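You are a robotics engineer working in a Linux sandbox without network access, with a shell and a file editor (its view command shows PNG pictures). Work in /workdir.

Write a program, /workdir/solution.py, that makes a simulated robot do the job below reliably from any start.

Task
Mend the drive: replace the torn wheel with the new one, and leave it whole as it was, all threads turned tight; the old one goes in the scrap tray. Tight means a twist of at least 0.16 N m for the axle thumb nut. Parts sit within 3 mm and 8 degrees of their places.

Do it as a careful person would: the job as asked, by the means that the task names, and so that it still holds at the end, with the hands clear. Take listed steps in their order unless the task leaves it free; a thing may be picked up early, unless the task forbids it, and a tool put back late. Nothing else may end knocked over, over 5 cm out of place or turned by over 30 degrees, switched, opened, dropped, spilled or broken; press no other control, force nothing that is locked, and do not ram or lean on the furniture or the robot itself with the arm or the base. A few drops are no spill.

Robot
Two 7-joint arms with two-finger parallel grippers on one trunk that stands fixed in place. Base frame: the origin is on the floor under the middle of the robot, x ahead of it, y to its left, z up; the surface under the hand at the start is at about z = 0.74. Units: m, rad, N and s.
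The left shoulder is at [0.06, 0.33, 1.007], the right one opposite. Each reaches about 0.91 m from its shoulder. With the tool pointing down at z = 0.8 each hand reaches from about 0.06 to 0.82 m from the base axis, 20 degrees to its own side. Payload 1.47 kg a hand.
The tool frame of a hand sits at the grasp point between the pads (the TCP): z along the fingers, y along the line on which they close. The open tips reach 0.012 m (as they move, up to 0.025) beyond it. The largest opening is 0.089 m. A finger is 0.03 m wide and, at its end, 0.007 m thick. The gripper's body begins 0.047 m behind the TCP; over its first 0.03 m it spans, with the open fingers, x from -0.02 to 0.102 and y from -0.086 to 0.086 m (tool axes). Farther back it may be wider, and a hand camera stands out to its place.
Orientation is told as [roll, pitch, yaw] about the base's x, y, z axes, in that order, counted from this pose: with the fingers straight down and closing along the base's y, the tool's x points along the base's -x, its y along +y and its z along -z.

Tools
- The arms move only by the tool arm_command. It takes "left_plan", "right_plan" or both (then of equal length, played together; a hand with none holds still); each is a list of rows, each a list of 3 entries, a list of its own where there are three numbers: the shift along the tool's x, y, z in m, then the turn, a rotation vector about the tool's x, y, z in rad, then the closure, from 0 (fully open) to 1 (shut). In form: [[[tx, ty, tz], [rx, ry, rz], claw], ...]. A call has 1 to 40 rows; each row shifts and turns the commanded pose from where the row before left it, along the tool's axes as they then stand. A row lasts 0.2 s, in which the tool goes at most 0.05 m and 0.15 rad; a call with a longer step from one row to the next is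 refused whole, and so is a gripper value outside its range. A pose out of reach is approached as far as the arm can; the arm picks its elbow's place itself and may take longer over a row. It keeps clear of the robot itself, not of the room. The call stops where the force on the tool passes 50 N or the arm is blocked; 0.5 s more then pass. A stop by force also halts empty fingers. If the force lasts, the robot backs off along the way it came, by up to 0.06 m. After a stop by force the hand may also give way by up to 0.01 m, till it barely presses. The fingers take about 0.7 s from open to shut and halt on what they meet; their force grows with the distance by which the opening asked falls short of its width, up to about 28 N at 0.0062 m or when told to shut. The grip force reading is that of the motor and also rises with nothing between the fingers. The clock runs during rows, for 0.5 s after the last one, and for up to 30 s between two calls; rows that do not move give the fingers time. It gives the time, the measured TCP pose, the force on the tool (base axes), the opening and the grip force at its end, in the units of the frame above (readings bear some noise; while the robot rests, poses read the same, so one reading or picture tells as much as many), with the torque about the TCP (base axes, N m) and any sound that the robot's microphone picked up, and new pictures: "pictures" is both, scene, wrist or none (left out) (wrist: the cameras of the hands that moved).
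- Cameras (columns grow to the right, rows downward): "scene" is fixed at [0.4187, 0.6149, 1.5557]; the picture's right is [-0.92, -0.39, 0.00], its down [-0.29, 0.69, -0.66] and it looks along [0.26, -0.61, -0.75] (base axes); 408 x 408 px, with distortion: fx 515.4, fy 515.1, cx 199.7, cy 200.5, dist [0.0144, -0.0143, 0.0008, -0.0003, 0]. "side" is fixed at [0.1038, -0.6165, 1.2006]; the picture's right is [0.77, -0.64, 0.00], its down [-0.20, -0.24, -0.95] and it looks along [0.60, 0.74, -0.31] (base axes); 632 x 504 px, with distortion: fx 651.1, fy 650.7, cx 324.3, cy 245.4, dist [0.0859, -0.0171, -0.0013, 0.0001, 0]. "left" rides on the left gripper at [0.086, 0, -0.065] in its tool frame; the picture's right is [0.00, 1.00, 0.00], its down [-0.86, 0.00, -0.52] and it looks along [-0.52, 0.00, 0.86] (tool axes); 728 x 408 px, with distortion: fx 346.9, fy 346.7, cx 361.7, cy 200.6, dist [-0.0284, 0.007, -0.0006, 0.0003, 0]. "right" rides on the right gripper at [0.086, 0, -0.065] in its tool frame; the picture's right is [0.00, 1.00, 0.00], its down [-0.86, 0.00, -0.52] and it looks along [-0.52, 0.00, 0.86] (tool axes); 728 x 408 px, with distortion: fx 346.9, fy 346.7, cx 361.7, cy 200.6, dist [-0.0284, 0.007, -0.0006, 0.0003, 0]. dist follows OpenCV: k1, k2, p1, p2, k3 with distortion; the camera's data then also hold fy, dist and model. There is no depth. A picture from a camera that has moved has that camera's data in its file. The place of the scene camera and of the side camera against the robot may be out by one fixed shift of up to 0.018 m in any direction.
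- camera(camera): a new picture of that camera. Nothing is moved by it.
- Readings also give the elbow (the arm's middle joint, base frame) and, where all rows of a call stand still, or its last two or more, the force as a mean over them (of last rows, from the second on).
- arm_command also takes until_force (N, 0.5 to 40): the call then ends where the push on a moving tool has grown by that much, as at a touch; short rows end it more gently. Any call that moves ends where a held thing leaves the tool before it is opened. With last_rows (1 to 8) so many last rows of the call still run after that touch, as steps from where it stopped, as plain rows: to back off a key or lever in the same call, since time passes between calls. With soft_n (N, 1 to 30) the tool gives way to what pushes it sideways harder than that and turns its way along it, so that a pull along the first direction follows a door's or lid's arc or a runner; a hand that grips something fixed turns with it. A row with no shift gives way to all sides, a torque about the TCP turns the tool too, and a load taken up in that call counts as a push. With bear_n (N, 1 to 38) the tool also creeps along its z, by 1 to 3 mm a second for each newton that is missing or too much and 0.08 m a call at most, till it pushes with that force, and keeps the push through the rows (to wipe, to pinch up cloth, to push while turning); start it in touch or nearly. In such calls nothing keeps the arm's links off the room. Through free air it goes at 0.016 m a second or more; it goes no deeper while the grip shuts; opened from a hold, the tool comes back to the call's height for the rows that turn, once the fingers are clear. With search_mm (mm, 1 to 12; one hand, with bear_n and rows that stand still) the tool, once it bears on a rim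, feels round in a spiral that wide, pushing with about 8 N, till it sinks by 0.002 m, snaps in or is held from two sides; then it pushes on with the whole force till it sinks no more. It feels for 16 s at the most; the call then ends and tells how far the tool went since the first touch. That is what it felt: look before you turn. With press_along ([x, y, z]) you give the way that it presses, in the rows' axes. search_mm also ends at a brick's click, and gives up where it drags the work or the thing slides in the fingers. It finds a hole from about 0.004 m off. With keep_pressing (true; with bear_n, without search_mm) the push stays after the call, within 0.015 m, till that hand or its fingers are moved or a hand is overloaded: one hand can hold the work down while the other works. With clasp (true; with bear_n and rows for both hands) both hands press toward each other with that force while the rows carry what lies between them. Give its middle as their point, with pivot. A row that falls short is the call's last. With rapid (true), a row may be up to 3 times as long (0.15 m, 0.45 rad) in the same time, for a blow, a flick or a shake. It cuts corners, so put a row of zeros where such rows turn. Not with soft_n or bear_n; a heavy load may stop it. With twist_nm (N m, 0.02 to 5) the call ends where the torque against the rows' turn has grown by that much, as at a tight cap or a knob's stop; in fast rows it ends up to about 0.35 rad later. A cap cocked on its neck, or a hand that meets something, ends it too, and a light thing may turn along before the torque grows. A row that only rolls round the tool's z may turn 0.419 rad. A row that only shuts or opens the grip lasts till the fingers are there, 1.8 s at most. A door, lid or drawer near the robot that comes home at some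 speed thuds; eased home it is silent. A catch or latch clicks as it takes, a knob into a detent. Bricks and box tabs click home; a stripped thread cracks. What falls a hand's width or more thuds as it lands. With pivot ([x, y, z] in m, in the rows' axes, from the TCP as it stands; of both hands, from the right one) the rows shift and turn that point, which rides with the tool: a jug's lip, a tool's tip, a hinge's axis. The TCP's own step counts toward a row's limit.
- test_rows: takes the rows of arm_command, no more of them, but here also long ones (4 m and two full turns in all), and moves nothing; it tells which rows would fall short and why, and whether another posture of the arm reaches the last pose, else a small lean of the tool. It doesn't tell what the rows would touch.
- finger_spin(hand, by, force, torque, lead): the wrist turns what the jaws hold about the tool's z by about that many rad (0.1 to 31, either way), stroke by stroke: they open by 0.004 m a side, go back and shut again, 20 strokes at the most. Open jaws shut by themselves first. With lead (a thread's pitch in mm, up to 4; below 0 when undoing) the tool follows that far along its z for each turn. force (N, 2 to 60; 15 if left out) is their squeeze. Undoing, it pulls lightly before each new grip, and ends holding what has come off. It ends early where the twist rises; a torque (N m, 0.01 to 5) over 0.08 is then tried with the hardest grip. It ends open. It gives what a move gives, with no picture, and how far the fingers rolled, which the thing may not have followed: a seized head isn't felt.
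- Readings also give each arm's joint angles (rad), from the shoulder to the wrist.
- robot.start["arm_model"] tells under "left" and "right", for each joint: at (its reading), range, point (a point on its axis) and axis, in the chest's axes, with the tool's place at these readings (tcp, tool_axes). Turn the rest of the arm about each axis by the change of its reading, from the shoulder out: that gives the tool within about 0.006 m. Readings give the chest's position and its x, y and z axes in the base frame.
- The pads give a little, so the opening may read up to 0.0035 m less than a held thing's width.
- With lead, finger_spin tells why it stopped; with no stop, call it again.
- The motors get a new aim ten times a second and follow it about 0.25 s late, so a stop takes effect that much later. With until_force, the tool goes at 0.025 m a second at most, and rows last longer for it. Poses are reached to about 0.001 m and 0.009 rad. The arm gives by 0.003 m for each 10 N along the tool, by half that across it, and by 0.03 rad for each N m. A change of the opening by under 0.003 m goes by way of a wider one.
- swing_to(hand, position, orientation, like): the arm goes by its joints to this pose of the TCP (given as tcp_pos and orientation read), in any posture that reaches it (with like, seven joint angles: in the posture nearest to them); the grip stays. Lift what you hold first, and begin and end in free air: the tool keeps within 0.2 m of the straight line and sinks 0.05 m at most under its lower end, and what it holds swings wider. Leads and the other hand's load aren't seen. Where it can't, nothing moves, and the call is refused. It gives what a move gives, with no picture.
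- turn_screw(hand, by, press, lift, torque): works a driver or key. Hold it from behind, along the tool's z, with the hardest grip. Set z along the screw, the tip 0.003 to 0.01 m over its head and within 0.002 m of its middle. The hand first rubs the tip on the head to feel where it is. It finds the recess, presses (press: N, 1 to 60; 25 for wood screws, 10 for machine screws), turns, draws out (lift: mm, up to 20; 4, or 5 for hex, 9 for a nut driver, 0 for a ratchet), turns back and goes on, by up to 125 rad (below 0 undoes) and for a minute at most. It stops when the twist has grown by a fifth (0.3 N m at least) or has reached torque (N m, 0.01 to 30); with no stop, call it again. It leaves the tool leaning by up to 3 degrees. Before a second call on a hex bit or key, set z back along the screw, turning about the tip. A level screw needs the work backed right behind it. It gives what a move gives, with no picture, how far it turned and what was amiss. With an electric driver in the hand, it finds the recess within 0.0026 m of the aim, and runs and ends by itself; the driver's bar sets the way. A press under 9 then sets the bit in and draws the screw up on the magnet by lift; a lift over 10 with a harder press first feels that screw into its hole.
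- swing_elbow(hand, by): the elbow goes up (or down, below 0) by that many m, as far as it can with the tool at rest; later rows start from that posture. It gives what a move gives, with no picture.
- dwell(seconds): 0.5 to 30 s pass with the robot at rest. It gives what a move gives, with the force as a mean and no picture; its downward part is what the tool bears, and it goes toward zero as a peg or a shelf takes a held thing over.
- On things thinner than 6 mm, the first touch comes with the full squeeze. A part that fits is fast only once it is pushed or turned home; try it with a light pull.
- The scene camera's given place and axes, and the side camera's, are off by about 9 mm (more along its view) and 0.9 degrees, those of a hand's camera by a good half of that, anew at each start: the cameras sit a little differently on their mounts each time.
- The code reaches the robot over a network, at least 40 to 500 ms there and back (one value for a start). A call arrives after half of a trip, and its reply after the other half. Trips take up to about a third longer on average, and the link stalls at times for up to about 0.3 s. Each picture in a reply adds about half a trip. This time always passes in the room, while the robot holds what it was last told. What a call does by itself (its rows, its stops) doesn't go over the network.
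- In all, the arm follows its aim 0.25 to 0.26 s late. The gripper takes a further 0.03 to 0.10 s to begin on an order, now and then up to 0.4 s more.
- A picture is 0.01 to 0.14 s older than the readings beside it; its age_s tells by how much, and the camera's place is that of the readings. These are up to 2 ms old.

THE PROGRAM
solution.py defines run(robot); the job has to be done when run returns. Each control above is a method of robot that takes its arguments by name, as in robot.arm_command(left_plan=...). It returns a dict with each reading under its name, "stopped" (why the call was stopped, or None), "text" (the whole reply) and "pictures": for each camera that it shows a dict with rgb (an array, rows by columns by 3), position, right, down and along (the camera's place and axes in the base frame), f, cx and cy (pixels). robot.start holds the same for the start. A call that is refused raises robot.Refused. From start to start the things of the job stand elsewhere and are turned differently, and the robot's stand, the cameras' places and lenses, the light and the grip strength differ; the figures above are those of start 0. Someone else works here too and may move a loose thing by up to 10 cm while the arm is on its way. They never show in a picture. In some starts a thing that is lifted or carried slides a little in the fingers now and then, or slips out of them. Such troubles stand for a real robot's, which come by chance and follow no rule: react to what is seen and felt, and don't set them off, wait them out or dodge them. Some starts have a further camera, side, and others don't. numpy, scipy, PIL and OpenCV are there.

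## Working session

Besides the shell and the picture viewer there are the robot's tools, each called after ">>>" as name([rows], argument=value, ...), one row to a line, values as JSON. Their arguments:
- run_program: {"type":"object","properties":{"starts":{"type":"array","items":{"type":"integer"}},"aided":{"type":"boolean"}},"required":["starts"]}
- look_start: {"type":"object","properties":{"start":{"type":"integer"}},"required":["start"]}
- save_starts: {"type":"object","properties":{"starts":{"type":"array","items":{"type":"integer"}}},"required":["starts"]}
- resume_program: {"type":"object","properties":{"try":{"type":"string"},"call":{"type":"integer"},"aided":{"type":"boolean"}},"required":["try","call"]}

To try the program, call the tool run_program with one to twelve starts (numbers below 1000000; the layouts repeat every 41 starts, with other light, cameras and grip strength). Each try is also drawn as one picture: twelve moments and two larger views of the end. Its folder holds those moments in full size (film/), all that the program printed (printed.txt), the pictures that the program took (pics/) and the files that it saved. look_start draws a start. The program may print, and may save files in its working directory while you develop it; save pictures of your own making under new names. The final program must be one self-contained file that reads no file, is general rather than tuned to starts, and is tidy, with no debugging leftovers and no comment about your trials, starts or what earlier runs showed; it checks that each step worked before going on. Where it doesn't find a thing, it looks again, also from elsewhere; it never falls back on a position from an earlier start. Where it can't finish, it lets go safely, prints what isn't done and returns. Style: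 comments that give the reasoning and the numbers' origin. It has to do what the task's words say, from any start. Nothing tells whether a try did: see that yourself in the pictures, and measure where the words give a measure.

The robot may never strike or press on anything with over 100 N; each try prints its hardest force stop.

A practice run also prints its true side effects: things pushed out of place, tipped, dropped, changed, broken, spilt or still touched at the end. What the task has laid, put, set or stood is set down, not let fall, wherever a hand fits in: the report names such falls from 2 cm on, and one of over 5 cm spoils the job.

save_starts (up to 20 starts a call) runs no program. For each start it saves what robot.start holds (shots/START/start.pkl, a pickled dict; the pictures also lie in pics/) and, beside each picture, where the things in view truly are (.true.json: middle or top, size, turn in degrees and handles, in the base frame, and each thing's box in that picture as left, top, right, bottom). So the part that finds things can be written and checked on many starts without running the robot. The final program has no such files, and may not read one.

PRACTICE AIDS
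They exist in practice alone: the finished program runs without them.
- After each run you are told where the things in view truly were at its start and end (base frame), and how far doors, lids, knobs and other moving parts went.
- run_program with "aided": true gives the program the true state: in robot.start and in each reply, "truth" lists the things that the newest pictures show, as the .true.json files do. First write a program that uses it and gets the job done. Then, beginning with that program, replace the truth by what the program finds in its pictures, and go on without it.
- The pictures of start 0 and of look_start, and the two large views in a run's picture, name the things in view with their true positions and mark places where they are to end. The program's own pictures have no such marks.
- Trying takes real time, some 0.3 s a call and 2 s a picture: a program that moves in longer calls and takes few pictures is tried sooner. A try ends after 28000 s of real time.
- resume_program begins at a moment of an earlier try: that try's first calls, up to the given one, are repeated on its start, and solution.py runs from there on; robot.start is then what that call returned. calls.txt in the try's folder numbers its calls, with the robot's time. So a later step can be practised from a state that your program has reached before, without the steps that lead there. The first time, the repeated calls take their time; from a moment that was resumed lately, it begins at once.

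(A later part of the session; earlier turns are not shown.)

```bash
cd /workdir; cat dev/head.py dev/p1_motion.py
```

```text
"""Replaces the drive's torn wheel with the new one.

The nut is spun off, and nut and disc wait on the mat. The torn wheel goes in the scrap tray,
the new wheel and the disc go on the axle, and the nut is spun on and turned tight.

All places are measured with the hands' cameras, which are first calibrated on the drive itself:
a model of each thing is fitted to the edges in the pictures. Each step is chosen from how things
lie at that moment, so a part that slips or is moved is looked for and taken up again, and set
the right way up if need be.

Units are m, rad and N. The sizes of the things were measured in close pictures and by touch.
"""
import functools
import itertools

import cv2
import numpy as np
from scipy.optimize import least_squares
from scipy.spatial.transform import Rotation
UP = np.array([0.0, 0.0, 1.0])
TOOL_DOWN = np.diag([-1.0, 1.0, -1.0])   # the tool's axes at orientation [0, 0, 0]

# The arm, from robot.start["arm_model"]: upper arm 0.298 m and forearm 0.351 m, of which 2 mm
# stay unused so that the elbow is never quite straight; the last axis stands 0.076 m out from
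# the wrist, and the TCP lies 0.247 m along it.
WRIST_REACH, WRIST_OFFSET, WRIST_TO_TCP = 0.647, 0.076, 0.247
# The last joint ends where the camera points back at the shoulder. "Twist" is the hand's turn
# from there; 0.5 rad at both ends allows for the joint's dead zone and the elbow's swing.
TWIST_MIN, TWIST_MAX = 0.5, 2 * np.pi - 0.5
OPENING_MAX = 0.089


class Trouble(Exception):
    """A step did not work and cannot be mended where it was noticed."""


class Setback(Trouble):
    """A try failed and another may work; `lost` is a part that has to be found again first."""

    def __init__(self, message, lost=None):
        super().__init__(message)
        self.lost = lost


def vec(xy, z):
    return np.array([xy[0], xy[1], z], float)


def wrap(angle, period=2 * np.pi):
    return (angle + period / 2) % period - period / 2


def apart(a, b):
    """The level distance between two places."""
    return np.linalg.norm(a[..., :2] - b[..., :2], axis=-1)


def unit(vectors):
    return vectors / np.maximum(np.linalg.norm(vectors, axis=-1, keepdims=True), 1e-9)


def turn(rotvec):
    matrices = Rotation.from_rotvec(np.reshape(rotvec, (-1, 3))).as_matrix()
    return matrices.reshape(*np.shape(rotvec), 3)


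def lean_of(axis):
    """The shortest rotation vector that takes the vertical to this axis."""
    return unit(np.cross(UP, axis)) * np.arccos(np.clip(axis[..., 2:], -1, 1))


def tip_length(opening):
    """How far the fingertips reach beyond the TCP; they swing on arcs (felt on the table)."""
    return np.interp(opening, [0.0, 0.03, 0.046, 0.055, 0.07, 0.089],
                     [0.025, 0.025, 0.0236, 0.0221, 0.0189, 0.0126])


class Pose:
    """A place and an attitude, or a whole array of them.

    The attitude is a matrix, or a turn about the vertical and then a lean about a level line."""

    def __init__(self, p, yaw=0.0, lean=(0.0, 0.0, 0.0), R=None):
        if R is None:
            R = turn(lean) @ turn(np.multiply.outer(yaw, UP))
        shape = np.broadcast_shapes(np.shape(p)[:-1], R.shape[:-2])
        self.p = np.broadcast_to(np.asarray(p, float), (*shape, 3))
        self.R = np.broadcast_to(R, (*shape, 3, 3))

    def __getitem__(self, which):
        return Pose(self.p[which], R=self.R[which])

    def __matmul__(self, other):
        return Pose(self.p + (self.R @ other.p[..., None])[..., 0], R=self.R @ other.R)

    def inverse(self):
        return Pose(-(self.p[..., None, :] @ self.R)[..., 0, :], R=np.swapaxes(self.R, -1, -2))

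    def place(self, points):
        turned = points @ np.swapaxes(self.R, -1, -2)
        return turned + (self.p if points.ndim == 1 else self.p[..., None, :])

    def lowest(self, points):
        return (self.R[..., 2, :] @ points.T).min(-1) + self.p[..., 2]

    def moved(self, shift):
        return Pose(self.p + shift, R=self.R)

    def at_height(self, z):
        return Pose(vec(self.p, z), R=self.R)

    def turned(self, angle):
        """Turned about its own axis."""
        return self @ Pose(np.zeros(3), angle)

    def angle_to(self, other):
        return np.arccos(np.clip((np.sum(self.R * other.R, (-2, -1)) - 1) / 2, -1, 1))

    @property
    def axis(self):
        return self.R[..., 2]

    @property
    def yaw(self):
        R = self.R
        return np.arctan2(R[..., 1, 0] - R[..., 0, 1], R[..., 0, 0] + R[..., 1, 1])

    @property
    def own_lean(self):
        return turn(-UP * self.yaw) @ lean_of(self.axis)

    @property
    def tilt(self):
        return np.arccos(np.clip(self.axis[..., 2], -1, 1))


class Hand:
    """One arm. Its poses have z up along the tool's back, so that Pose(p) points straight down."""

    def __init__(self, robot, side):
        self.robot, self.side = robot, side
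        self.sign = 1.0 if side == "left" else -1.0
        start = robot.start
        self.shoulder = (np.array(start["chest position"]) + np.array(start["chest axes"]).T
                         @ np.array(start["arm_model"][side]["point"][0]))
        self.reply = start
        self.closure = 0.0
        self.mount = np.zeros(6)   # the camera's shift and turn on its mount, in its own axes
        self.part, self.hold = None, None   # what it holds, and that part's pose in the hand
        self.cruise = 0.92   # the height of the TCP at which it travels
        self.blocked = False   # whether a move has failed since the arm was last put in order
        # Beside the work, and so far out that the first and third joints' axes are not in line.
        self.home = self.posed([0.58, self.sign * 0.58, 1.0], 0.8)

    def read(self, name):
        return self.reply[f"{self.side}_{name}"]

    @property
    def opening(self):
        return self.read("gripper_width")

    @property
    def pose(self):
        return Pose(self.read("tcp_pos"),
                    R=Rotation.from_euler("xyz", self.read("orientation")).as_matrix())

    @property
    def part_pose(self):
        return self.pose @ self.hold

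    def bringing(self, goal):
        """The hand's pose that has the held part at the goal."""
        return goal @ self.hold.inverse()

    def bearing(self, p):
        return np.arctan2(p[..., 1] - self.shoulder[1], p[..., 0] - self.shoulder[0])

    def twist_of(self, pose):
        return (self.sign * (pose.yaw - self.bearing(pose.p))) % (2 * np.pi)

    @property
    def twist(self):
        """Near the last joint's end only its reading tells on which side of it the hand is."""
        joint = self.read("joint angles")[6] + np.pi
        return joint + wrap(self.twist_of(self.pose) - joint)

    def posed(self, p, twist, outward=0.0):
        """The pose at p with this twist, the fingers leaning away from the shoulder."""
        bearing = self.bearing(np.array(p))
        return Pose(p, bearing + self.sign * twist,
                    outward * np.array([np.sin(bearing), -np.cos(bearing), 0.0]))

    def spare_reach(self, pose):
        """How much farther the arm could stretch than this pose asks."""
        flange = pose.p + WRIST_TO_TCP * pose.axis - self.shoulder
        along = np.sum(flange * pose.axis, -1)
        across = np.linalg.norm(np.cross(flange, pose.axis), axis=-1)
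        return WRIST_REACH - np.hypot(along, across - WRIST_OFFSET)

    def drawn_in(self, pose, spare):
        """The pose, drawn toward the shoulder till the arm has that much reach to spare."""
        back = unit(vec(self.shoulder - pose.p, 0.0))
        while self.spare_reach(pose) < spare:
            pose = pose.moved(0.002 * back)
        return pose

    def over(self, pose):
        return self.drawn_in(pose.at_height(max(self.cruise, pose.p[2])), 0.002)

    def command(self, rows, **options):
        """Plays rows in calls of 40; returns why they were stopped, or None."""
        for first in range(0, len(rows), 40):
            self.reply = self.robot.arm_command(**{f"{self.side}_plan": rows[first:first + 40]},
                                                **options)
            if self.reply["stopped"]:
                break
        # The opening reads up to 0.0035 m less than a held part's width.
        if self.part and self.opening < self.part.grip_width - 0.006:
            part, self.part = self.part, None
            self.work_fingers(part.grip_width)   # they may have shut on the stud
            raise Setback(f"the {part.name} slipped out of the fingers", part)
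        return self.reply["stopped"]

    def rows_to(self, goal, step):
        """Rows from the measured pose to the goal, in reach and never across the last joint's end.

        A row shifts by `step` and turns by 0.14 rad at most, just under the robot's limit."""
        origin, twist = self.pose, self.twist
        roll = self.twist_of(goal) - twist
        if abs(wrap(roll)) < 0.2:
            roll = wrap(roll)
        swing = (abs(roll) + np.linalg.norm(goal.own_lean - origin.own_lean)
                 + 1.5 * abs(wrap(self.bearing(goal.p) - self.bearing(origin.p))))
        # A leaning hand that turns swings its wrist round, and may have to give way by as much.
        length = (np.linalg.norm(goal.p - origin.p)
                  + WRIST_TO_TCP * max(origin.tilt, goal.tilt) * swing)
        count = int(np.ceil(max(length / step, swing / 0.14, 1)))
        spare = min(0.002, self.spare_reach(origin), self.spare_reach(goal)) - 0.001
        last, rows = origin, []
        for s in np.arange(1, count + 1) / count:
            p = origin.p + s * (goal.p - origin.p)
            yaw = self.bearing(p) + self.sign * (twist + s * roll)
            # The lean turns with the hand, so that a part held aslant stays level.
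            lean = origin.own_lean + s * (goal.own_lean - origin.own_lean)
            ahead = self.drawn_in(Pose(p, yaw, turn(UP * yaw) @ lean), spare)
            axes = last.R @ TOOL_DOWN
            rotvec = Rotation.from_matrix(axes.T @ ahead.R @ TOOL_DOWN).as_rotvec()
            rows.append([(axes.T @ (ahead.p - last.p)).tolist(), rotvec.tolist(), self.closure])
            last = ahead
        return rows

    def still_rows(self, count):
        return [[[0.0, 0.0, 0.0], [0.0, 0.0, 0.0], self.closure]] * count

    def move(self, goal, step=0.03, within=0.015):
        """A move through free air; the rows of rest at its end let the arm come to a stand."""
        stopped = self.command(self.rows_to(goal, step) + self.still_rows(2))
        if stopped or np.linalg.norm(self.pose.p - goal.p) > within:
            self.blocked = True
            raise Setback(f"the {self.side} arm did not get through ({stopped or 'it fell short'})")

    def feel(self, goal, force):
        """A slow move that ends at a touch; tells whether there was one."""
        return bool(self.command(self.rows_to(goal, 0.004), until_force=force))

    def settle(self, goal):
        """Moves there and takes out the millimetre or so that the arm leaves."""
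        for _ in range(2):
            if np.linalg.norm(self.pose.p - goal.p) > 0.001 or self.pose.angle_to(goal) > 0.014:
                self.move(goal, step=0.01)

    def rise(self):
        if self.pose.p[2] < self.cruise - 0.01:
            self.move(self.over(self.pose), step=0.02)

    def travel(self, goal, within=0.015):
        """Goes to a pose by way of the cruising height, once the arm's posture is in order."""
        upper_arm_roll, forearm_roll = self.read("joint angles")[2:5:2]
        if self.blocked or max(abs(upper_arm_roll), abs(forearm_roll)) > 1.5:
            self.retire()
        if apart(self.pose.p, goal.p) > 0.005 or self.pose.angle_to(goal) > 0.1:
            self.rise()
            if goal.p[2] < self.cruise:
                self.move(self.over(goal))
        self.move(goal, step=0.03 if goal.p[2] >= self.cruise else 0.02, within=within)

    def retire(self):
        """Goes out of the other arm's way, and into a posture far from the joints' ends.

        Rows can leave the upper arm or the forearm rolled over, after which they soon meet a
        joint's end. Only a swing undoes that, and as it may sink by 0.05 m it starts high up."""
        self.rise()
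        if self.pose.p[2] < self.home.p[2] - 0.02:
            self.command(self.rows_to(self.home, 0.03))
        if self.pose.p[2] < self.home.p[2] - 0.02:
            self.command(self.rows_to(self.over(self.pose.at_height(1.05)), 0.03))
        posture = [-self.sign * self.bearing(self.home.p), 0.35, 0.0, 1.6, 0.0, 1.15,
                   self.twist_of(self.home) - np.pi]
        if np.abs(np.array(self.read("joint angles")) - posture).max() > 0.7:
            try:
                self.reply = self.robot.swing_to(
                    hand=self.side, position=self.home.p.tolist(),
                    orientation=[0.0, 0.0, self.home.yaw], like=posture)
            except self.robot.Refused:
                pass   # the arm is merely less handy then
        if apart(self.pose.p, self.home.p) > 0.02:
            self.move(self.home)
        self.blocked = False

    def set_opening(self, opening):
        """Sets the opening that the next rows ask for."""
        self.closure = float(np.clip(1 - opening / OPENING_MAX, 0, 1))

    def work_fingers(self, opening):
        self.set_opening(opening)
        self.command(self.still_rows(2))

    def look(self):
        self.command(self.still_rows(1), pictures="wrist")
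        return View(self.reply["pictures"][self.side], self)
```

```bash
cd /workdir; cat dev/p2_view.py dev/p3_model.py
```

```text
def ramp(value, low, high):
    return np.clip((value - low) / (high - low), 0, 1)


def sample(image, pixels):
    """The image's values at an array of (column, row) places; 0 outside the picture."""
    flat = pixels.reshape(-1, 2).astype(np.float32)
    rows = np.resize(flat, (len(flat) // 1024 + 1, 1024, 2))   # remap takes short rows only
    values = cv2.remap(image, rows, None, cv2.INTER_LINEAR).reshape(-1, *image.shape[2:])
    return values[:len(flat)].reshape(*pixels.shape[:-1], *image.shape[2:])


def colour_maps(rgb):
    """How much each pixel looks like each paint (0 to 1), and the picture with its cast removed.

    The green mat fills most of every picture, so it serves as the reference: the channels are
    scaled till it has its usual colour. Hues (degrees) are then about 3 for the nut, 20 for
    the torn wheel, 48 for the tray (60 if overexposed), 130 for the mat and 220 for the disc."""
    def hsv(image):
        smooth = cv2.GaussianBlur(image, (0, 0), 0.8) / 255
        return cv2.split(cv2.cvtColor(smooth, cv2.COLOR_RGB2HSV))

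    def hue_near(middle, sure, limit):
        return 1 - ramp(np.abs(wrap(hue - middle, 360)), sure, limit)

    hue, sat, value = hsv(rgb)
    mat = (hue > 80) & (hue < 170) & (sat > 0.14) & (value > 0.15)
    if mat.mean() > 0.03:
        rgb = rgb * (np.float32([76, 102, 80]) / np.median(rgb[mat], axis=0))
        hue, sat, value = hsv(rgb)
    lit = ramp(value, 0.05, 0.10)
    maps = {"green": hue_near(132, 32, 45) * ramp(sat, 0.11, 0.18) * lit,
            "red": hue_near(0, 9, 14) * ramp(sat, 0.35, 0.50) * lit,
            "brown": hue_near(23, 11, 16) * ramp(sat, 0.22, 0.35) * lit,
            "yellow": hue_near(52, 12, 17) * ramp(sat, 0.50, 0.65) * ramp(value, 0.2, 0.3),
            "blue": hue_near(222, 18, 28) * ramp(sat, 0.35, 0.50) * lit,
            "grey": (1 - ramp(sat, 0.13, 0.20)) * ramp(value, 0.12, 0.18)}
    return maps, rgb


class View:
    """One picture with its camera; a hand's camera is corrected by that hand's mount."""

    def __init__(self, picture, hand=None):
        self.colour, self.rgb = colour_maps(picture["rgb"].astype(np.float32))
        self.size = np.array(self.rgb.shape[1::-1])
        self.given_place = np.array(picture["position"], float)
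        axes = np.array([picture["right"], picture["down"], picture["along"]], float).T
        self.given_axes = Rotation.from_matrix(axes).as_matrix()
        self.focal = np.array([picture["f"], picture.get("fy", picture["f"])])
        self.centre = np.array([picture["cx"], picture["cy"]])
        self.dist = np.array(picture.get("dist", np.zeros(5)), float)
        self.hand = hand
        self.hand_pose, self.opening = (hand.pose, hand.opening) if hand else (None, None)
        self.set_mount(hand.mount if hand else np.zeros(6))
        self.unhidden = np.ones(self.rgb.shape[:2], np.float32)
        for box in finger_boxes(self.opening) if hand else ():
            corners = self.hand_pose.place(np.array(list(itertools.product(*zip(*box)))))
            cv2.fillConvexPoly(self.unhidden, cv2.convexHull(np.int32(self.project(corners))), 0.0)
        if hand and hand.part:
            self.unhidden *= 1 - self.colour[hand.part.colour]

    def set_mount(self, mount):
        self.eye = self.given_place + self.given_axes @ mount[:3]
        self.axes = self.given_axes @ turn(mount[3:])

    def project(self, points):
        q = (points - self.eye) @ self.axes
        depth = np.maximum(q[..., 2], 1e-3)
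        # Far outside the picture the lens formula folds back, so such points are held there.
        x, y = np.clip(q[..., 0] / depth, -1.6, 1.6), np.clip(q[..., 1] / depth, -1.6, 1.6)
        k1, k2, p1, p2, k3 = self.dist
        r2 = x * x + y * y
        radial = 1 + r2 * (k1 + r2 * (k2 + r2 * k3))
        u = x * radial + 2 * p1 * x * y + p2 * (r2 + 2 * x * x)
        v = y * radial + p1 * (r2 + 2 * y * y) + 2 * p2 * x * y
        return np.stack([u, v], -1) * self.focal + self.centre

    def paint(self, colour, points):
        return sample(self.colour[colour], self.project(points))

    def sees(self, points):
        """Which points lie in the picture and not behind this hand's fingers."""
        pixels = self.project(points)
        seen = np.all((pixels > 3) & (pixels < self.size - 4), axis=-1)
        if self.hand:
            into_hand = self.hand_pose.inverse()
            eye = into_hand.place(self.eye)
            ray = into_hand.place(points) - eye
            ray[np.abs(ray) < 1e-9] = 1e-9
            for low, high in finger_boxes(self.opening):
                a, b = (low - eye) / ray, (high - eye) / ray
                enter, leave = np.minimum(a, b).max(-1), np.maximum(a, b).min(-1)
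                seen &= (enter > leave) | (enter > 0.99) | (leave < 0)
        return seen


def finger_boxes(opening):
    """Two boxes round each finger, in the hand's axes: the 7 mm blade and the thicker root."""
    tip, inner = -tip_length(opening), opening / 2
    boxes = []
    for thickness, z in ((0.008, tip - 0.001), (0.022, tip + 0.017)):
        boxes.append((np.array([-0.016, inner, z]), np.array([0.016, inner + thickness, 0.06])))
        boxes.append((np.array([-0.016, -inner - thickness, z]), np.array([0.016, -inner, 0.06])))
    return boxes


def circle(radius, z, count, phase=0.0):
    """Points on a level circle, with the unit vectors along it and outward from it."""
    angle = phase + np.arange(count) * 2 * np.pi / count
    out = np.c_[np.cos(angle), np.sin(angle), np.zeros(count)]
    return radius * out + z * UP, np.cross(UP, out), out


def polygon(sides, apothem, z, offsets):
    """Like circle(), for points at these offsets from the middle of each side of a polygon."""
    middles, along, out = circle(apothem, z, sides)
    return (np.concatenate([middles + offset * along for offset in offsets]),
            np.tile(along, (len(offsets), 1)), np.tile(out, (len(offsets), 1)))


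class Marks:
    """Spots on a part, in its own axes, at which a picture shows an edge.

    Each has the direction of its edge and a direction across it that points off the part. A
    mark with a half width is the middle of a narrow face, and both edges of that face count.
    Beyond an `outer` mark the part's colour ends."""
    fields = ("points", "along", "across", "half", "outer")

    def __init__(self, points, along, across, half=0.0, outer=False):
        self.points = points
        self.along, self.across = (np.broadcast_to(a, points.shape) for a in (along, across))
        self.half, self.outer = (np.broadcast_to(a, len(points)) for a in (half, outer))

    def __getitem__(self, which):
        return Marks(*(getattr(self, name)[which] for name in self.fields))

    def __add__(self, other):
        return Marks(*(np.concatenate([getattr(self, name), getattr(other, name)])
                       for name in self.fields))

    def mirrored(self, height):
        flip = np.array([1.0, 1.0, -1.0])
        return Marks(self.points * flip + height * UP, self.along * flip, self.across * flip,
                     self.half, self.outer)


def radii_along(points, eye, low, high):
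    """How near to and far from the z axis the sight lines pass between two heights.

    Lines that do not pass between these heights get no range (near > far)."""
    ray = eye - points
    rise = np.where(np.abs(ray[:, 2]) < 1e-9, 1e-9, ray[:, 2])
    a, b = np.sort(np.clip((np.array([[low], [high]]) - points[:, 2]) / rise, 0, 1), axis=0)
    closest = -np.sum(points[:, :2] * ray[:, :2], 1) / np.maximum(np.sum(ray[:, :2] ** 2, 1), 1e-12)
    near, first, last = (np.linalg.norm(points[:, :2] + s[:, None] * ray[:, :2], axis=1)
                         for s in (np.clip(closest, a, b), a, b))
    passes = b - a > 1e-3
    return np.where(passes, near, np.inf), np.where(passes, np.maximum(first, last), 0.0)


def cylinder_outline(radius, low, high, eye):
    """The marks on a cylinder's outline as seen from the eye."""
    rim, along, out = circle(radius, 0.0, 3 * int(1000 * radius))
    facing = np.sum(out * (eye - rim), 1) > 0
    marks = (Marks(rim + high * UP, along, out + UP, outer=True)[facing != (eye[2] > high)]
             + Marks(rim + low * UP, along, out - UP, outer=True)[facing != (eye[2] < low)])
    flanks = facing != np.roll(facing, 1)
    for z in np.linspace(low, high, 4)[1:-1]:
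        marks += Marks(rim + z * UP, UP, out, outer=True)[flanks]
    return marks


def span(first, last, step=0.002):
    return np.linspace(first, last, 2 + int((last - first) / step))


def shell(inner, outer, low, high):
    """Points no more than 2 mm apart on the faces of an upright ring."""
    section = [*itertools.product(span(inner, outer), (low, high)),
               *itertools.product((inner, outer), span(low, high))]
    return np.concatenate([circle(r, z, 1 + int(r * np.pi / 0.001))[0] for r, z in section])


def slab(xs, ys, z):
    return np.array(list(itertools.product(xs, ys, [z])))


class Part:
    """A round part. Its origin is the middle of its foot and its z axis is the axle's.

    `rings` describe it for a coarse search: (colour, height, inner radius, outer radius).
    `rims` are the radii of the circles that its faces show, `surface` is points all over it.
    The pads meet it on both sides of `grip_middle`; with the fingertips `grip_depth` beyond
    that, they end 2 mm over the table or over the spokes."""
    period = None      # the turn after which it looks the same, if its turn matters
    two_sided = True   # either side may be up
    filling = 0.4      # how much of its surroundings in a picture has its colour, at the least

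    def __init__(self, name, colour, radius, height, waist=0.0):
        self.name, self.colour, self.radius, self.height = name, colour, radius, height
        self.waist = waist   # where the full width begins
        self.middle = (waist + height) / 2 * UP   # of the part that has the full width
        self.rings = [(colour, 0.03, 0.0, radius)]


class Puck(Part):
    """The disc, or the nut, which has a narrower boss under its knurled ring."""

    def __init__(self, name, colour, radius, height, bore, waist=0.0, boss=0.0):
        super().__init__(name, colour, radius, height, waist)
        self.boss, self.two_sided, self.grip_width = boss, not boss, 2 * radius
        self.rims = (radius,)
        self.grip_middle, self.grip_depth = self.middle, self.middle[2] - 0.002
        self.surface = np.concatenate([shell(bore, radius, waist, height),
                                       shell(bore, max(boss, bore), 0.0, waist)])
        points, along, out = circle(bore, height, 12)
        self.bore = Marks(points, along, -out)

    def marks(self, eye):
        marks = cylinder_outline(self.radius, self.waist, self.height, eye)
        if self.boss:
            # Where ring and boss overlap in the picture, neither has an outline.
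            boss = cylinder_outline(self.boss, 0.0, self.waist, eye)
            marks = (marks[radii_along(2 * marks.points - eye, eye, 0.0, self.waist)[0] > self.boss]
                     + boss[~self.hides(2 * boss.points - eye, eye)])
        if abs(unit(eye - self.middle)[2]) > 0.3:
            marks += self.bore if eye[2] > 0 else self.bore.mirrored(self.height)
        return marks

    def hides(self, points, eye):
        return radii_along(points, eye, self.waist, self.height)[0] < self.radius + 0.001


class Wheel(Part):
    """A rim with 18 lugs, 6 sunken spokes, and a hub whose hexagonal bore has a flat at each."""
    period, grip_width, filling = np.pi / 3, 0.031, 0.12
    hub_radius, rim_radius, spoke_top = 0.0158, 0.0523, 0.021
    rims = (rim_radius, hub_radius)
    grip_middle, grip_depth = 0.030 * UP, 0.007

    def __init__(self, name, colour):
        super().__init__(name, colour, 0.058, 0.034)
        self.surface = np.concatenate([
            shell(0.009, self.hub_radius, 0.0, self.height),
            shell(0.051, self.radius, 0.0, self.height),
            shell(self.hub_radius, 0.051, self.height - self.spoke_top, self.spoke_top)])
        lugs, along, out = circle(0.056, self.height, 18, np.radians(10))
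        self.face = (Marks(*circle(self.rim_radius, self.height, 36, np.radians(5)), 0.0014)
                     + Marks(lugs, out, along, 0.001)
                     + Marks(*circle(self.hub_radius, self.height, 24)))
        flats, along, out = polygon(6, 0.00865, self.height, (-0.002, 0.002))
        self.face += Marks(flats, along, -out)
        self.spokes = Marks(*(np.concatenate(column) for column in zip(*(
            (points, out, along) for points, along, out in
            (circle(r, self.spoke_top, 6) for r in np.linspace(0.021, 0.047, 6))))), 0.0015)

    def marks(self, eye):
        face, spokes = self.face, self.spokes
        if eye[2] < self.height / 2:
            face, spokes = face.mirrored(self.height), spokes.mirrored(self.height)
        return face + spokes[~self.hides(spokes.points, eye)]

    def hides(self, points, eye):
        near, far = radii_along(points, eye, 0.0, self.height)
        return (near < self.hub_radius + 0.002) | ((near < self.radius) & (far > 0.049))


class Tray:
    """A square tray, with its origin and its `rings` as those of a part."""
    name, colour, period, height = "scrap tray", "yellow", np.pi / 2, 0.025
    rings = [("yellow", 0.025, 0.0, 0.084), ("yellow", 0.0, 0.0, 0.084),
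             ("not yellow", 0.012, 0.125, 0.14)]

    def __init__(self):
        across = span(-0.085, 0.085)
        self.surface = np.concatenate([slab(across, across, 0.004), *(
            polygon(4, side, self.height, across)[0] for side in (0.081, 0.083, 0.085))])

    def marks(self, eye):
        """The outline as seen from the eye: the brim's far edges, the foot's near edges."""
        top, along, out = polygon(4, 0.085, self.height, np.linspace(-0.065, 0.065, 12))
        facing = np.sum(out * (eye - top), 1) > 0
        return Marks(top - np.outer(facing, self.height * UP), along, out, outer=True)

    def hides(self, points, eye):
        """A sight line has met the wall if it is on its other side at the height of the brim."""
        ray = eye - points
        at_brim = points + ray * (self.height - points[:, 2:]) / ray[:, 2:]
        near, far = np.sort([np.abs(p[:, :2]).max(1) for p in (points, at_brim)], axis=0)
        return (points[:, 2] < self.height) & (near < 0.086) & (far > 0.080)


NUT = Puck("nut", "red", 0.0157, 0.016, bore=0.0043, waist=0.0047, boss=0.0088)
DISC = Puck("disc", "blue", 0.0229, 0.012, bore=0.006)
OLD_WHEEL, NEW_WHEEL = Wheel("torn wheel", "brown"), Wheel("new wheel", "grey")
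# Much else is grey too, so the new wheel is told by its rim and hub with the mat all round.
NEW_WHEEL.rings = [("grey", 0.034, 0.0503, 0.0543), ("grey", 0.034, 0.010, 0.015),
                   ("green", 0.017, 0.072, 0.082)]
TRAY = Tray()
HOUSING = Puck("housing", "grey", 0.029, 0.048, bore=0.017)   # it stands round the axle's foot

# The heights of the mat, of the axle's threaded end, and of each part's foot when it is home.
< truncated lines 306-327 >
...hides(back.place(points), back.place(view.eye))
    return marks[seen]


def edge_geometry(view, pose, marks):
    """The marks' pixels, their unit normals off the part, and their half widths in pixels."""
    step = 1e-4
    pixels = view.project(pose.place(marks.points))
    along = view.project(pose.place(marks.points + step * marks.along)) - pixels
    across = (view.project(pose.place(marks.points + step * marks.across)) - pixels) / step
    normals = np.c_[along[:, 1], -along[:, 0]] / np.maximum(np.hypot(*along.T), 1e-9)[:, None]
    scale = np.sum(normals * across, 1)
    return pixels, normals * np.where(scale < 0, -1, 1)[:, None], marks.half * np.abs(scale)


def find_edges(view, part, pose, marks, reach):
    """Looks across each mark, `reach` pixels each way, for the edge that belongs to it.

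    Returns the edges' pixels, the normals and how clear each edge is (0 to 1)."""
    pixels, normals, half = edge_geometry(view, pose, marks)
    half = np.where(half > 0, np.maximum(half, 1.2), 0.0)   # blur widens the narrowest faces
    shifts = np.arange(-reach, reach + 0.01, 0.5)
    along = np.c_[-normals[:, 1], normals[:, 0]][:, None]

    def profile(image, offset):
        offsets = shifts + np.reshape(offset, (-1, 1))
        spots = pixels[:, None] + offsets[..., None] * normals[:, None]
        return sum(sample(image, spots + k * along) for k in (-1.5, 0, 1.5)) / 3

    outer, inner = (profile(view.rgb, side * half + side) - profile(view.rgb, side * half - side)
                    for side in (1, -1))
    strength = np.sqrt(np.linalg.norm(outer, axis=-1) * np.linalg.norm(inner, axis=-1))
    paint = view.colour[part.colour]
    belongs = np.where(marks.outer[:, None], profile(paint, -3.0) * (1 - profile(paint, 3.0)),
                       0.3 + 0.7 * profile(paint, np.where(half > 0, 0.0, -2.0)))
    # A narrow face differs from both its sides in the same way; a wide slope does not.
    belongs *= np.where((half[:, None] > 0) & (np.sum(outer * inner, -1) < 0), 0.25, 1.0)
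    peak = np.zeros(strength.shape, bool)
    peak[:, 1:-1] = (strength[:, 1:-1] >= strength[:, :-2]) & (strength[:, 1:-1] > strength[:, 2:])
    # Grain makes slopes of about 4 grey levels, a real edge 15 and more.
    clear = peak * belongs * ramp(strength, 4, 16)
    best = np.argmax(clear * np.sqrt(strength) * np.exp(-0.5 * (shifts / reach) ** 2), axis=1)
    rows, best = np.arange(len(pixels)), np.clip(best, 1, len(shifts) - 2)
    before, at, after = (strength[rows, best + k] for k in (-1, 0, 1))
    fine = np.clip(0.25 * (after - before) / np.maximum(2 * at - before - after, 1e-6), -0.25, 0.25)
    return pixels + (shifts[best] + fine)[:, None] * normals, normals, clear[rows, best]


def match(views, scene_of, spread, reaches, others=()):
    """Adjusts some numbers till the scene that they describe lies on the pictures' edges.

    scene_of(numbers) gives (part, pose) pairs from the lowest up, and `spread` tells how far
    each number may be expected to go. Returns the numbers and the share of the visible marks
    that ended within 1.2 pixels of a clear edge."""
    spread = np.array(spread, float)
    x = np.zeros(len(spread))
    for reach in reaches:
        scene, found = scene_of(x * spread), []
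        for view in views:
            for index, (part, pose) in enumerate(scene):
                marks = visible_marks(view, part, pose, [*scene[index + 1:], *others])
                if len(marks.points):
                    found.append((view, index, marks, *find_edges(view, part, pose, marks, reach)))
        if sum(len(marks.points) for _, _, marks, *_ in found) < 10:
            return x * spread, 0.0
        clear = np.concatenate([entry[-1] for entry in found])

        def gaps(x):
            scene = scene_of(x * spread)
            return np.concatenate([
                np.sum((view.project(scene[index][1].place(marks.points)) - pixels) * normals, 1)
                for view, index, marks, pixels, normals, _ in found])

        # Reweighted least squares: an edge that is off by many times reach / 5 hardly counts.
        for softness in (reach / 2, reach / 3, reach / 5, reach / 5):
            gap = gaps(x)
            slopes = np.stack([(gaps(x + 0.01 * e) - gap) / 0.01 for e in np.eye(len(x))], 1)
            weighted = slopes.T * clear / (1 + (gap / softness) ** 2)
            x = x - np.linalg.solve(weighted @ slopes + np.eye(len(x)), weighted @ gap + x)
    return x * spread, float(np.mean(clear * (np.abs(gaps(x)) < 1.2)))


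def best_turn(views, part, pose, others=()):
    """The pose turned about its own axis to where the pictures show most of the part's edges."""
    def support(candidate):
        total = 0.0
        for view in views:
            marks = visible_marks(view, part, candidate, others)
            if len(marks.points):
                total += find_edges(view, part, candidate, marks, 3)[2].sum()
        return total

    turns = np.arange(-part.period / 2, part.period / 2, np.radians(2))
    return max((pose.turned(angle) for angle in turns), key=support)


def fit(views, part, guess, spread, others=()):
    """The part's pose near the guess, and how well it fits (see match)."""
    def scene_of(numbers):
        return [(part, Pose(guess.p + numbers[:3], R=turn(numbers[3:]) @ guess.R))]

    numbers, share = match(views, scene_of, spread, (10, 5, 3, 2.5), others)
    return scene_of(numbers)[0][1], share


def ring_search(view, rings, foot, centre, half):
    """The places in a square about the centre at which the rings of colour show.

    The best comes first. A true place scores 0.5 to 1, and less only where much is hidden."""
    step = 0.001 if half < 0.1 else 0.002
    margin = int(max(ring[3] for ring in rings) / step) + 1
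    cells = np.arange(-int(half / step) - margin, int(half / step) + margin + 1) * step
    xs, ys = np.meshgrid(cells, cells)
    grid = np.dstack([xs, ys, np.zeros_like(xs)]) + vec(centre, foot)
    radii = np.hypot(*np.mgrid[-margin:margin + 1, -margin:margin + 1]) * step
    score = np.ones(grid.shape[:2], np.float32)
    for colour, height, inner, outer in rings:
        kernel = ((radii >= inner) & (radii <= outer)).astype(np.float32)
        kernel /= kernel.sum()
        pixels = view.project(grid + height * UP)
        seen = sample(view.unhidden, pixels)
        paint = sample(view.colour[colour.removeprefix("not ")], pixels)
        paint = 1 - paint if colour.startswith("not ") else paint
        # What is hidden does not count against a ring as long as most of it is seen.
        in_sight = np.maximum(cv2.filter2D(seen, -1, kernel), 0.6)
        score *= np.clip(cv2.filter2D(paint * seen, -1, kernel) / in_sight, 0, 1)
    inside = np.s_[margin:-margin, margin:-margin]
    score, grid = cv2.GaussianBlur(score, (0, 0), 0.7)[inside], grid[inside]
    places = []
    while score.max() > 0.2:
        places.append(grid[np.unravel_index(np.argmax(score), score.shape)])
        score[np.linalg.norm(grid - places[-1], axis=-1) < 0.03] = 0
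    return places


def spot(view, part, foot, centre, half, others=()):
    """The pose of a part that stands at the height `foot` in a square about the centre, or None."""
    for place in ring_search(view, part.rings, foot, centre, half)[:3]:
        pose = Pose(place)
        if isinstance(part, Wheel):
            pose, _ = fit([view], part, pose, [*RESTING[:5], 1e-5], others)
        if part.period:
            pose = best_turn([view], part, pose, others)
        pose, share = fit([view], part, pose, RESTING, others)
        if share > GOOD_FIT:
            return pose
    return None


def edge_distances(view, colour):
    """For each of 8 directions: how far each pixel is from such an edge near that colour."""
    smooth = cv2.GaussianBlur(view.rgb, (0, 0), 1.0)
    dx, dy = cv2.Sobel(smooth, -1, 1, 0), cv2.Sobel(smooth, -1, 0, 1)
    # Sobel gives 8 times the slope: edges of 6 grey levels a pixel, and their tails down to 3.
    edges = cv2.Canny(np.int16(dx), np.int16(dy), 24, 48) > 0
    edges &= cv2.dilate(view.colour[colour] * view.unhidden, np.ones((5, 5))) > 0.4
    direction = np.arctan2(2 * np.sum(dx * dy, -1), np.sum(dx * dx - dy * dy, -1)) / 2 + np.pi / 2
    return np.stack([cv2.distanceTransform(
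        np.uint8(~edges | (np.abs(wrap(direction - k * np.pi / 8, np.pi)) > 0.35)), cv2.DIST_L2, 3)
        for k in range(8)])


def rim_support(view, distances, part, middles, axes, slack):
    """For many poses: how many spots on the part's rims meet an edge, and how many are in sight.

    The face toward the eye counts wholly, the other one by the half of its rim that shows."""
    sight = view.eye - middles
    toward = axes * np.where(np.sum(axes * sight, 1, keepdims=True) < 0, -1, 1)
    side = unit(np.cross(toward, sight))
    half = (part.height - part.waist) / 2
    rims = np.array([circle(radius, z, 16)[0] for radius, z in
                     [(part.rims[0], -half), *((radius, half) for radius in part.rims)]])
    counts = (rims[..., 2] > 0) | (rims[..., 0] > 0.001)
    frames = np.stack([np.cross(side, toward), side, toward], 1)
    points = rims.reshape(-1, 3) @ frames + middles[:, None]
    pixels = view.project(points).reshape(-1, *rims.shape[:2], 2)
    run = (np.roll(pixels, 1, 2) - np.roll(pixels, -1, 2))[:, counts]
    pixels = pixels[:, counts]
    direction = np.rint(np.arctan2(run[..., 1], run[..., 0]) * 8 / np.pi).astype(int) % 8
    column, row = np.moveaxis(np.clip(np.rint(pixels), 0, view.size - 1).astype(int), -1, 0)
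    seen = sample(view.unhidden, pixels)
    slack = slack * view.focal[0] / np.linalg.norm(sight, axis=1, keepdims=True)
    nearness = np.maximum(1 - distances[direction, row, column] / slack, 0)
    return np.mean(seen * nearness, 1), seen.mean(1)


def likely_rims(views, part, low, high):
    """Middles and axes at which a part's rims may lie, the best first.

    Many random poses are drawn where the pictures show its colour; the better ones stay and
    take ever smaller random steps toward the edges."""
    random = np.random.default_rng(0)
    distances = [edge_distances(view, part.colour) for view in views]

    def over_views(pairs):
        found, seen = np.sum(pairs, axis=0)
        return found / np.maximum(seen, 0.6 * len(views))

    def score(middles, axes, slack):
        return np.concatenate([over_views([
            rim_support(view, table, part, middles[k:k + 5000], axes[k:k + 5000], slack)
            for view, table in zip(views, distances)]) for k in range(0, len(axes), 5000)])

    def colour_at(view, points):
        distance = np.linalg.norm(view.eye - vec((low + high) / 2, TABLE))
        blur = 0.5 * part.radius * view.focal[0] / distance
        return [sample(cv2.GaussianBlur(image, (0, 0), blur), view.project(points))
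                for image in (view.colour[part.colour] * view.unhidden, view.unhidden)]

    middles = random.uniform(vec(low, TABLE), vec(high, STUD_TOP + 0.015), (500000, 3))
    paint = over_views([colour_at(view, middles) for view in views]).astype(float)
    odds = np.minimum(paint, part.filling) ** 6 + 1e-30
    middles = random.choice(middles, int(5e6 * part.radius), p=odds / odds.sum())
    axes = unit(random.normal(size=middles.shape))
    # No rim can be under the table.
    lowest = TABLE + part.radius * np.hypot(*axes[:, :2].T) + 0.005 * np.abs(axes[:, 2])
    middles[:, 2] = np.maximum(middles[:, 2], lowest)
    best = np.argsort(-score(middles, axes, 0.008))
    for keep, slack in ((4000, 0.008), (2000, 0.006), (1000, 0.004), (500, 0.003), (200, 0.002)):
        middles, axes = middles[best[:keep]], axes[best[:keep]]
        scores = score(middles, axes, slack)
        for _ in range(20000 // keep):
            steps = random.normal(size=(2, keep, 3)) * slack / 4
            shifted, tilted = middles + steps[0], unit(axes + steps[1] / part.radius)
            new_scores = score(shifted, tilted, slack)
            better = new_scores > scores
            middles[better], axes[better] = shifted[better], tilted[better]
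            scores[better] = new_scores[better]
        best = np.argsort(-scores)
    return middles[best], axes[best]


def locate(views, part, low, high, others=()):
    """Poses in which a part may lie anyhow between two corners, and their fits, the best first."""
    middles, axes = likely_rims(views, part, low, high)
    results = []
    while len(axes) and len(results) < 6:
        for axis in [axes[0] * np.sign(axes[0, 2])] if part.two_sided else [axes[0], -axes[0]]:
            # A puck's turn does not show; it is taken so that its y axis is level.
            middle = Pose(middles[0], np.arctan2(axis[1], axis[0]), lean_of(axis))
            pose = middle @ Pose(-part.middle)
            if part.period:
                pose = best_turn(views, part, pose, others)
            results.append(fit(views, part, pose, LOOSE, others))
        unlike = ((np.linalg.norm(middles - middles[0], axis=1) > 0.005)
                  | (np.abs(axes @ axes[0]) < 0.97))
        middles, axes = middles[unlike], axes[unlike]
    return sorted(results, key=lambda result: -result[1])


def calibrate(views, axle, known):
    """Finds how a hand's camera sits on its mount from several views of the untouched drive.

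    `axle` is the axle's place and the turn of its hexagon; unless `known`, it is found too.
    Returns the mount, the axle and how well the drive fits."""
    def apply(numbers):
        for view in views:
            view.set_mount(numbers[:6])
        return Pose(axle.p + vec(numbers[6:8], 0.0), axle.yaw + numbers[8])

    # A hand's camera is off by about 5 mm and half a degree, the drive's rough place by 20 mm.
    spread = np.array([0.006] * 3 + [0.01] * 3
                      + ([1e-4, 1e-4, 0.005] if known else [0.02, 0.02, 0.05]))
    # First by the nut's middle alone, as edges are only found from a few pixels off.
    apply(np.zeros(9))
    middles = [(view, view.project(place + NUT.height * UP)) for view in views
               for place in ring_search(view, DRIVE_RINGS, SEAT[NUT], axle.p, 0.06)[:1]]

    def misses(numbers):
        top = vec(apply(numbers).p, SEAT[NUT] + NUT.height)
        return np.concatenate([*((view.project(top) - middle) / 2 for view, middle in middles),
                               numbers / spread])

    rough = least_squares(misses, np.zeros(9), loss="soft_l1", x_scale=spread).x
    if not known:
        wheel = apply(rough).at_height(SEAT[OLD_WHEEL])
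        over = [(part, wheel.at_height(SEAT[part])) for part in (DISC, NUT)]
        rough[8] = best_turn(views, OLD_WHEEL, wheel, over).yaw - axle.yaw

    def scene_of(numbers):
        middle = apply(rough + numbers)
        return [(part, middle.at_height(SEAT[part])) for part in (OLD_WHEEL, DISC, NUT)]

    numbers, share = match(views, scene_of, spread, (8, 5, 3, 2.5))
    return (rough + numbers)[:6], apply(rough + numbers), share
```

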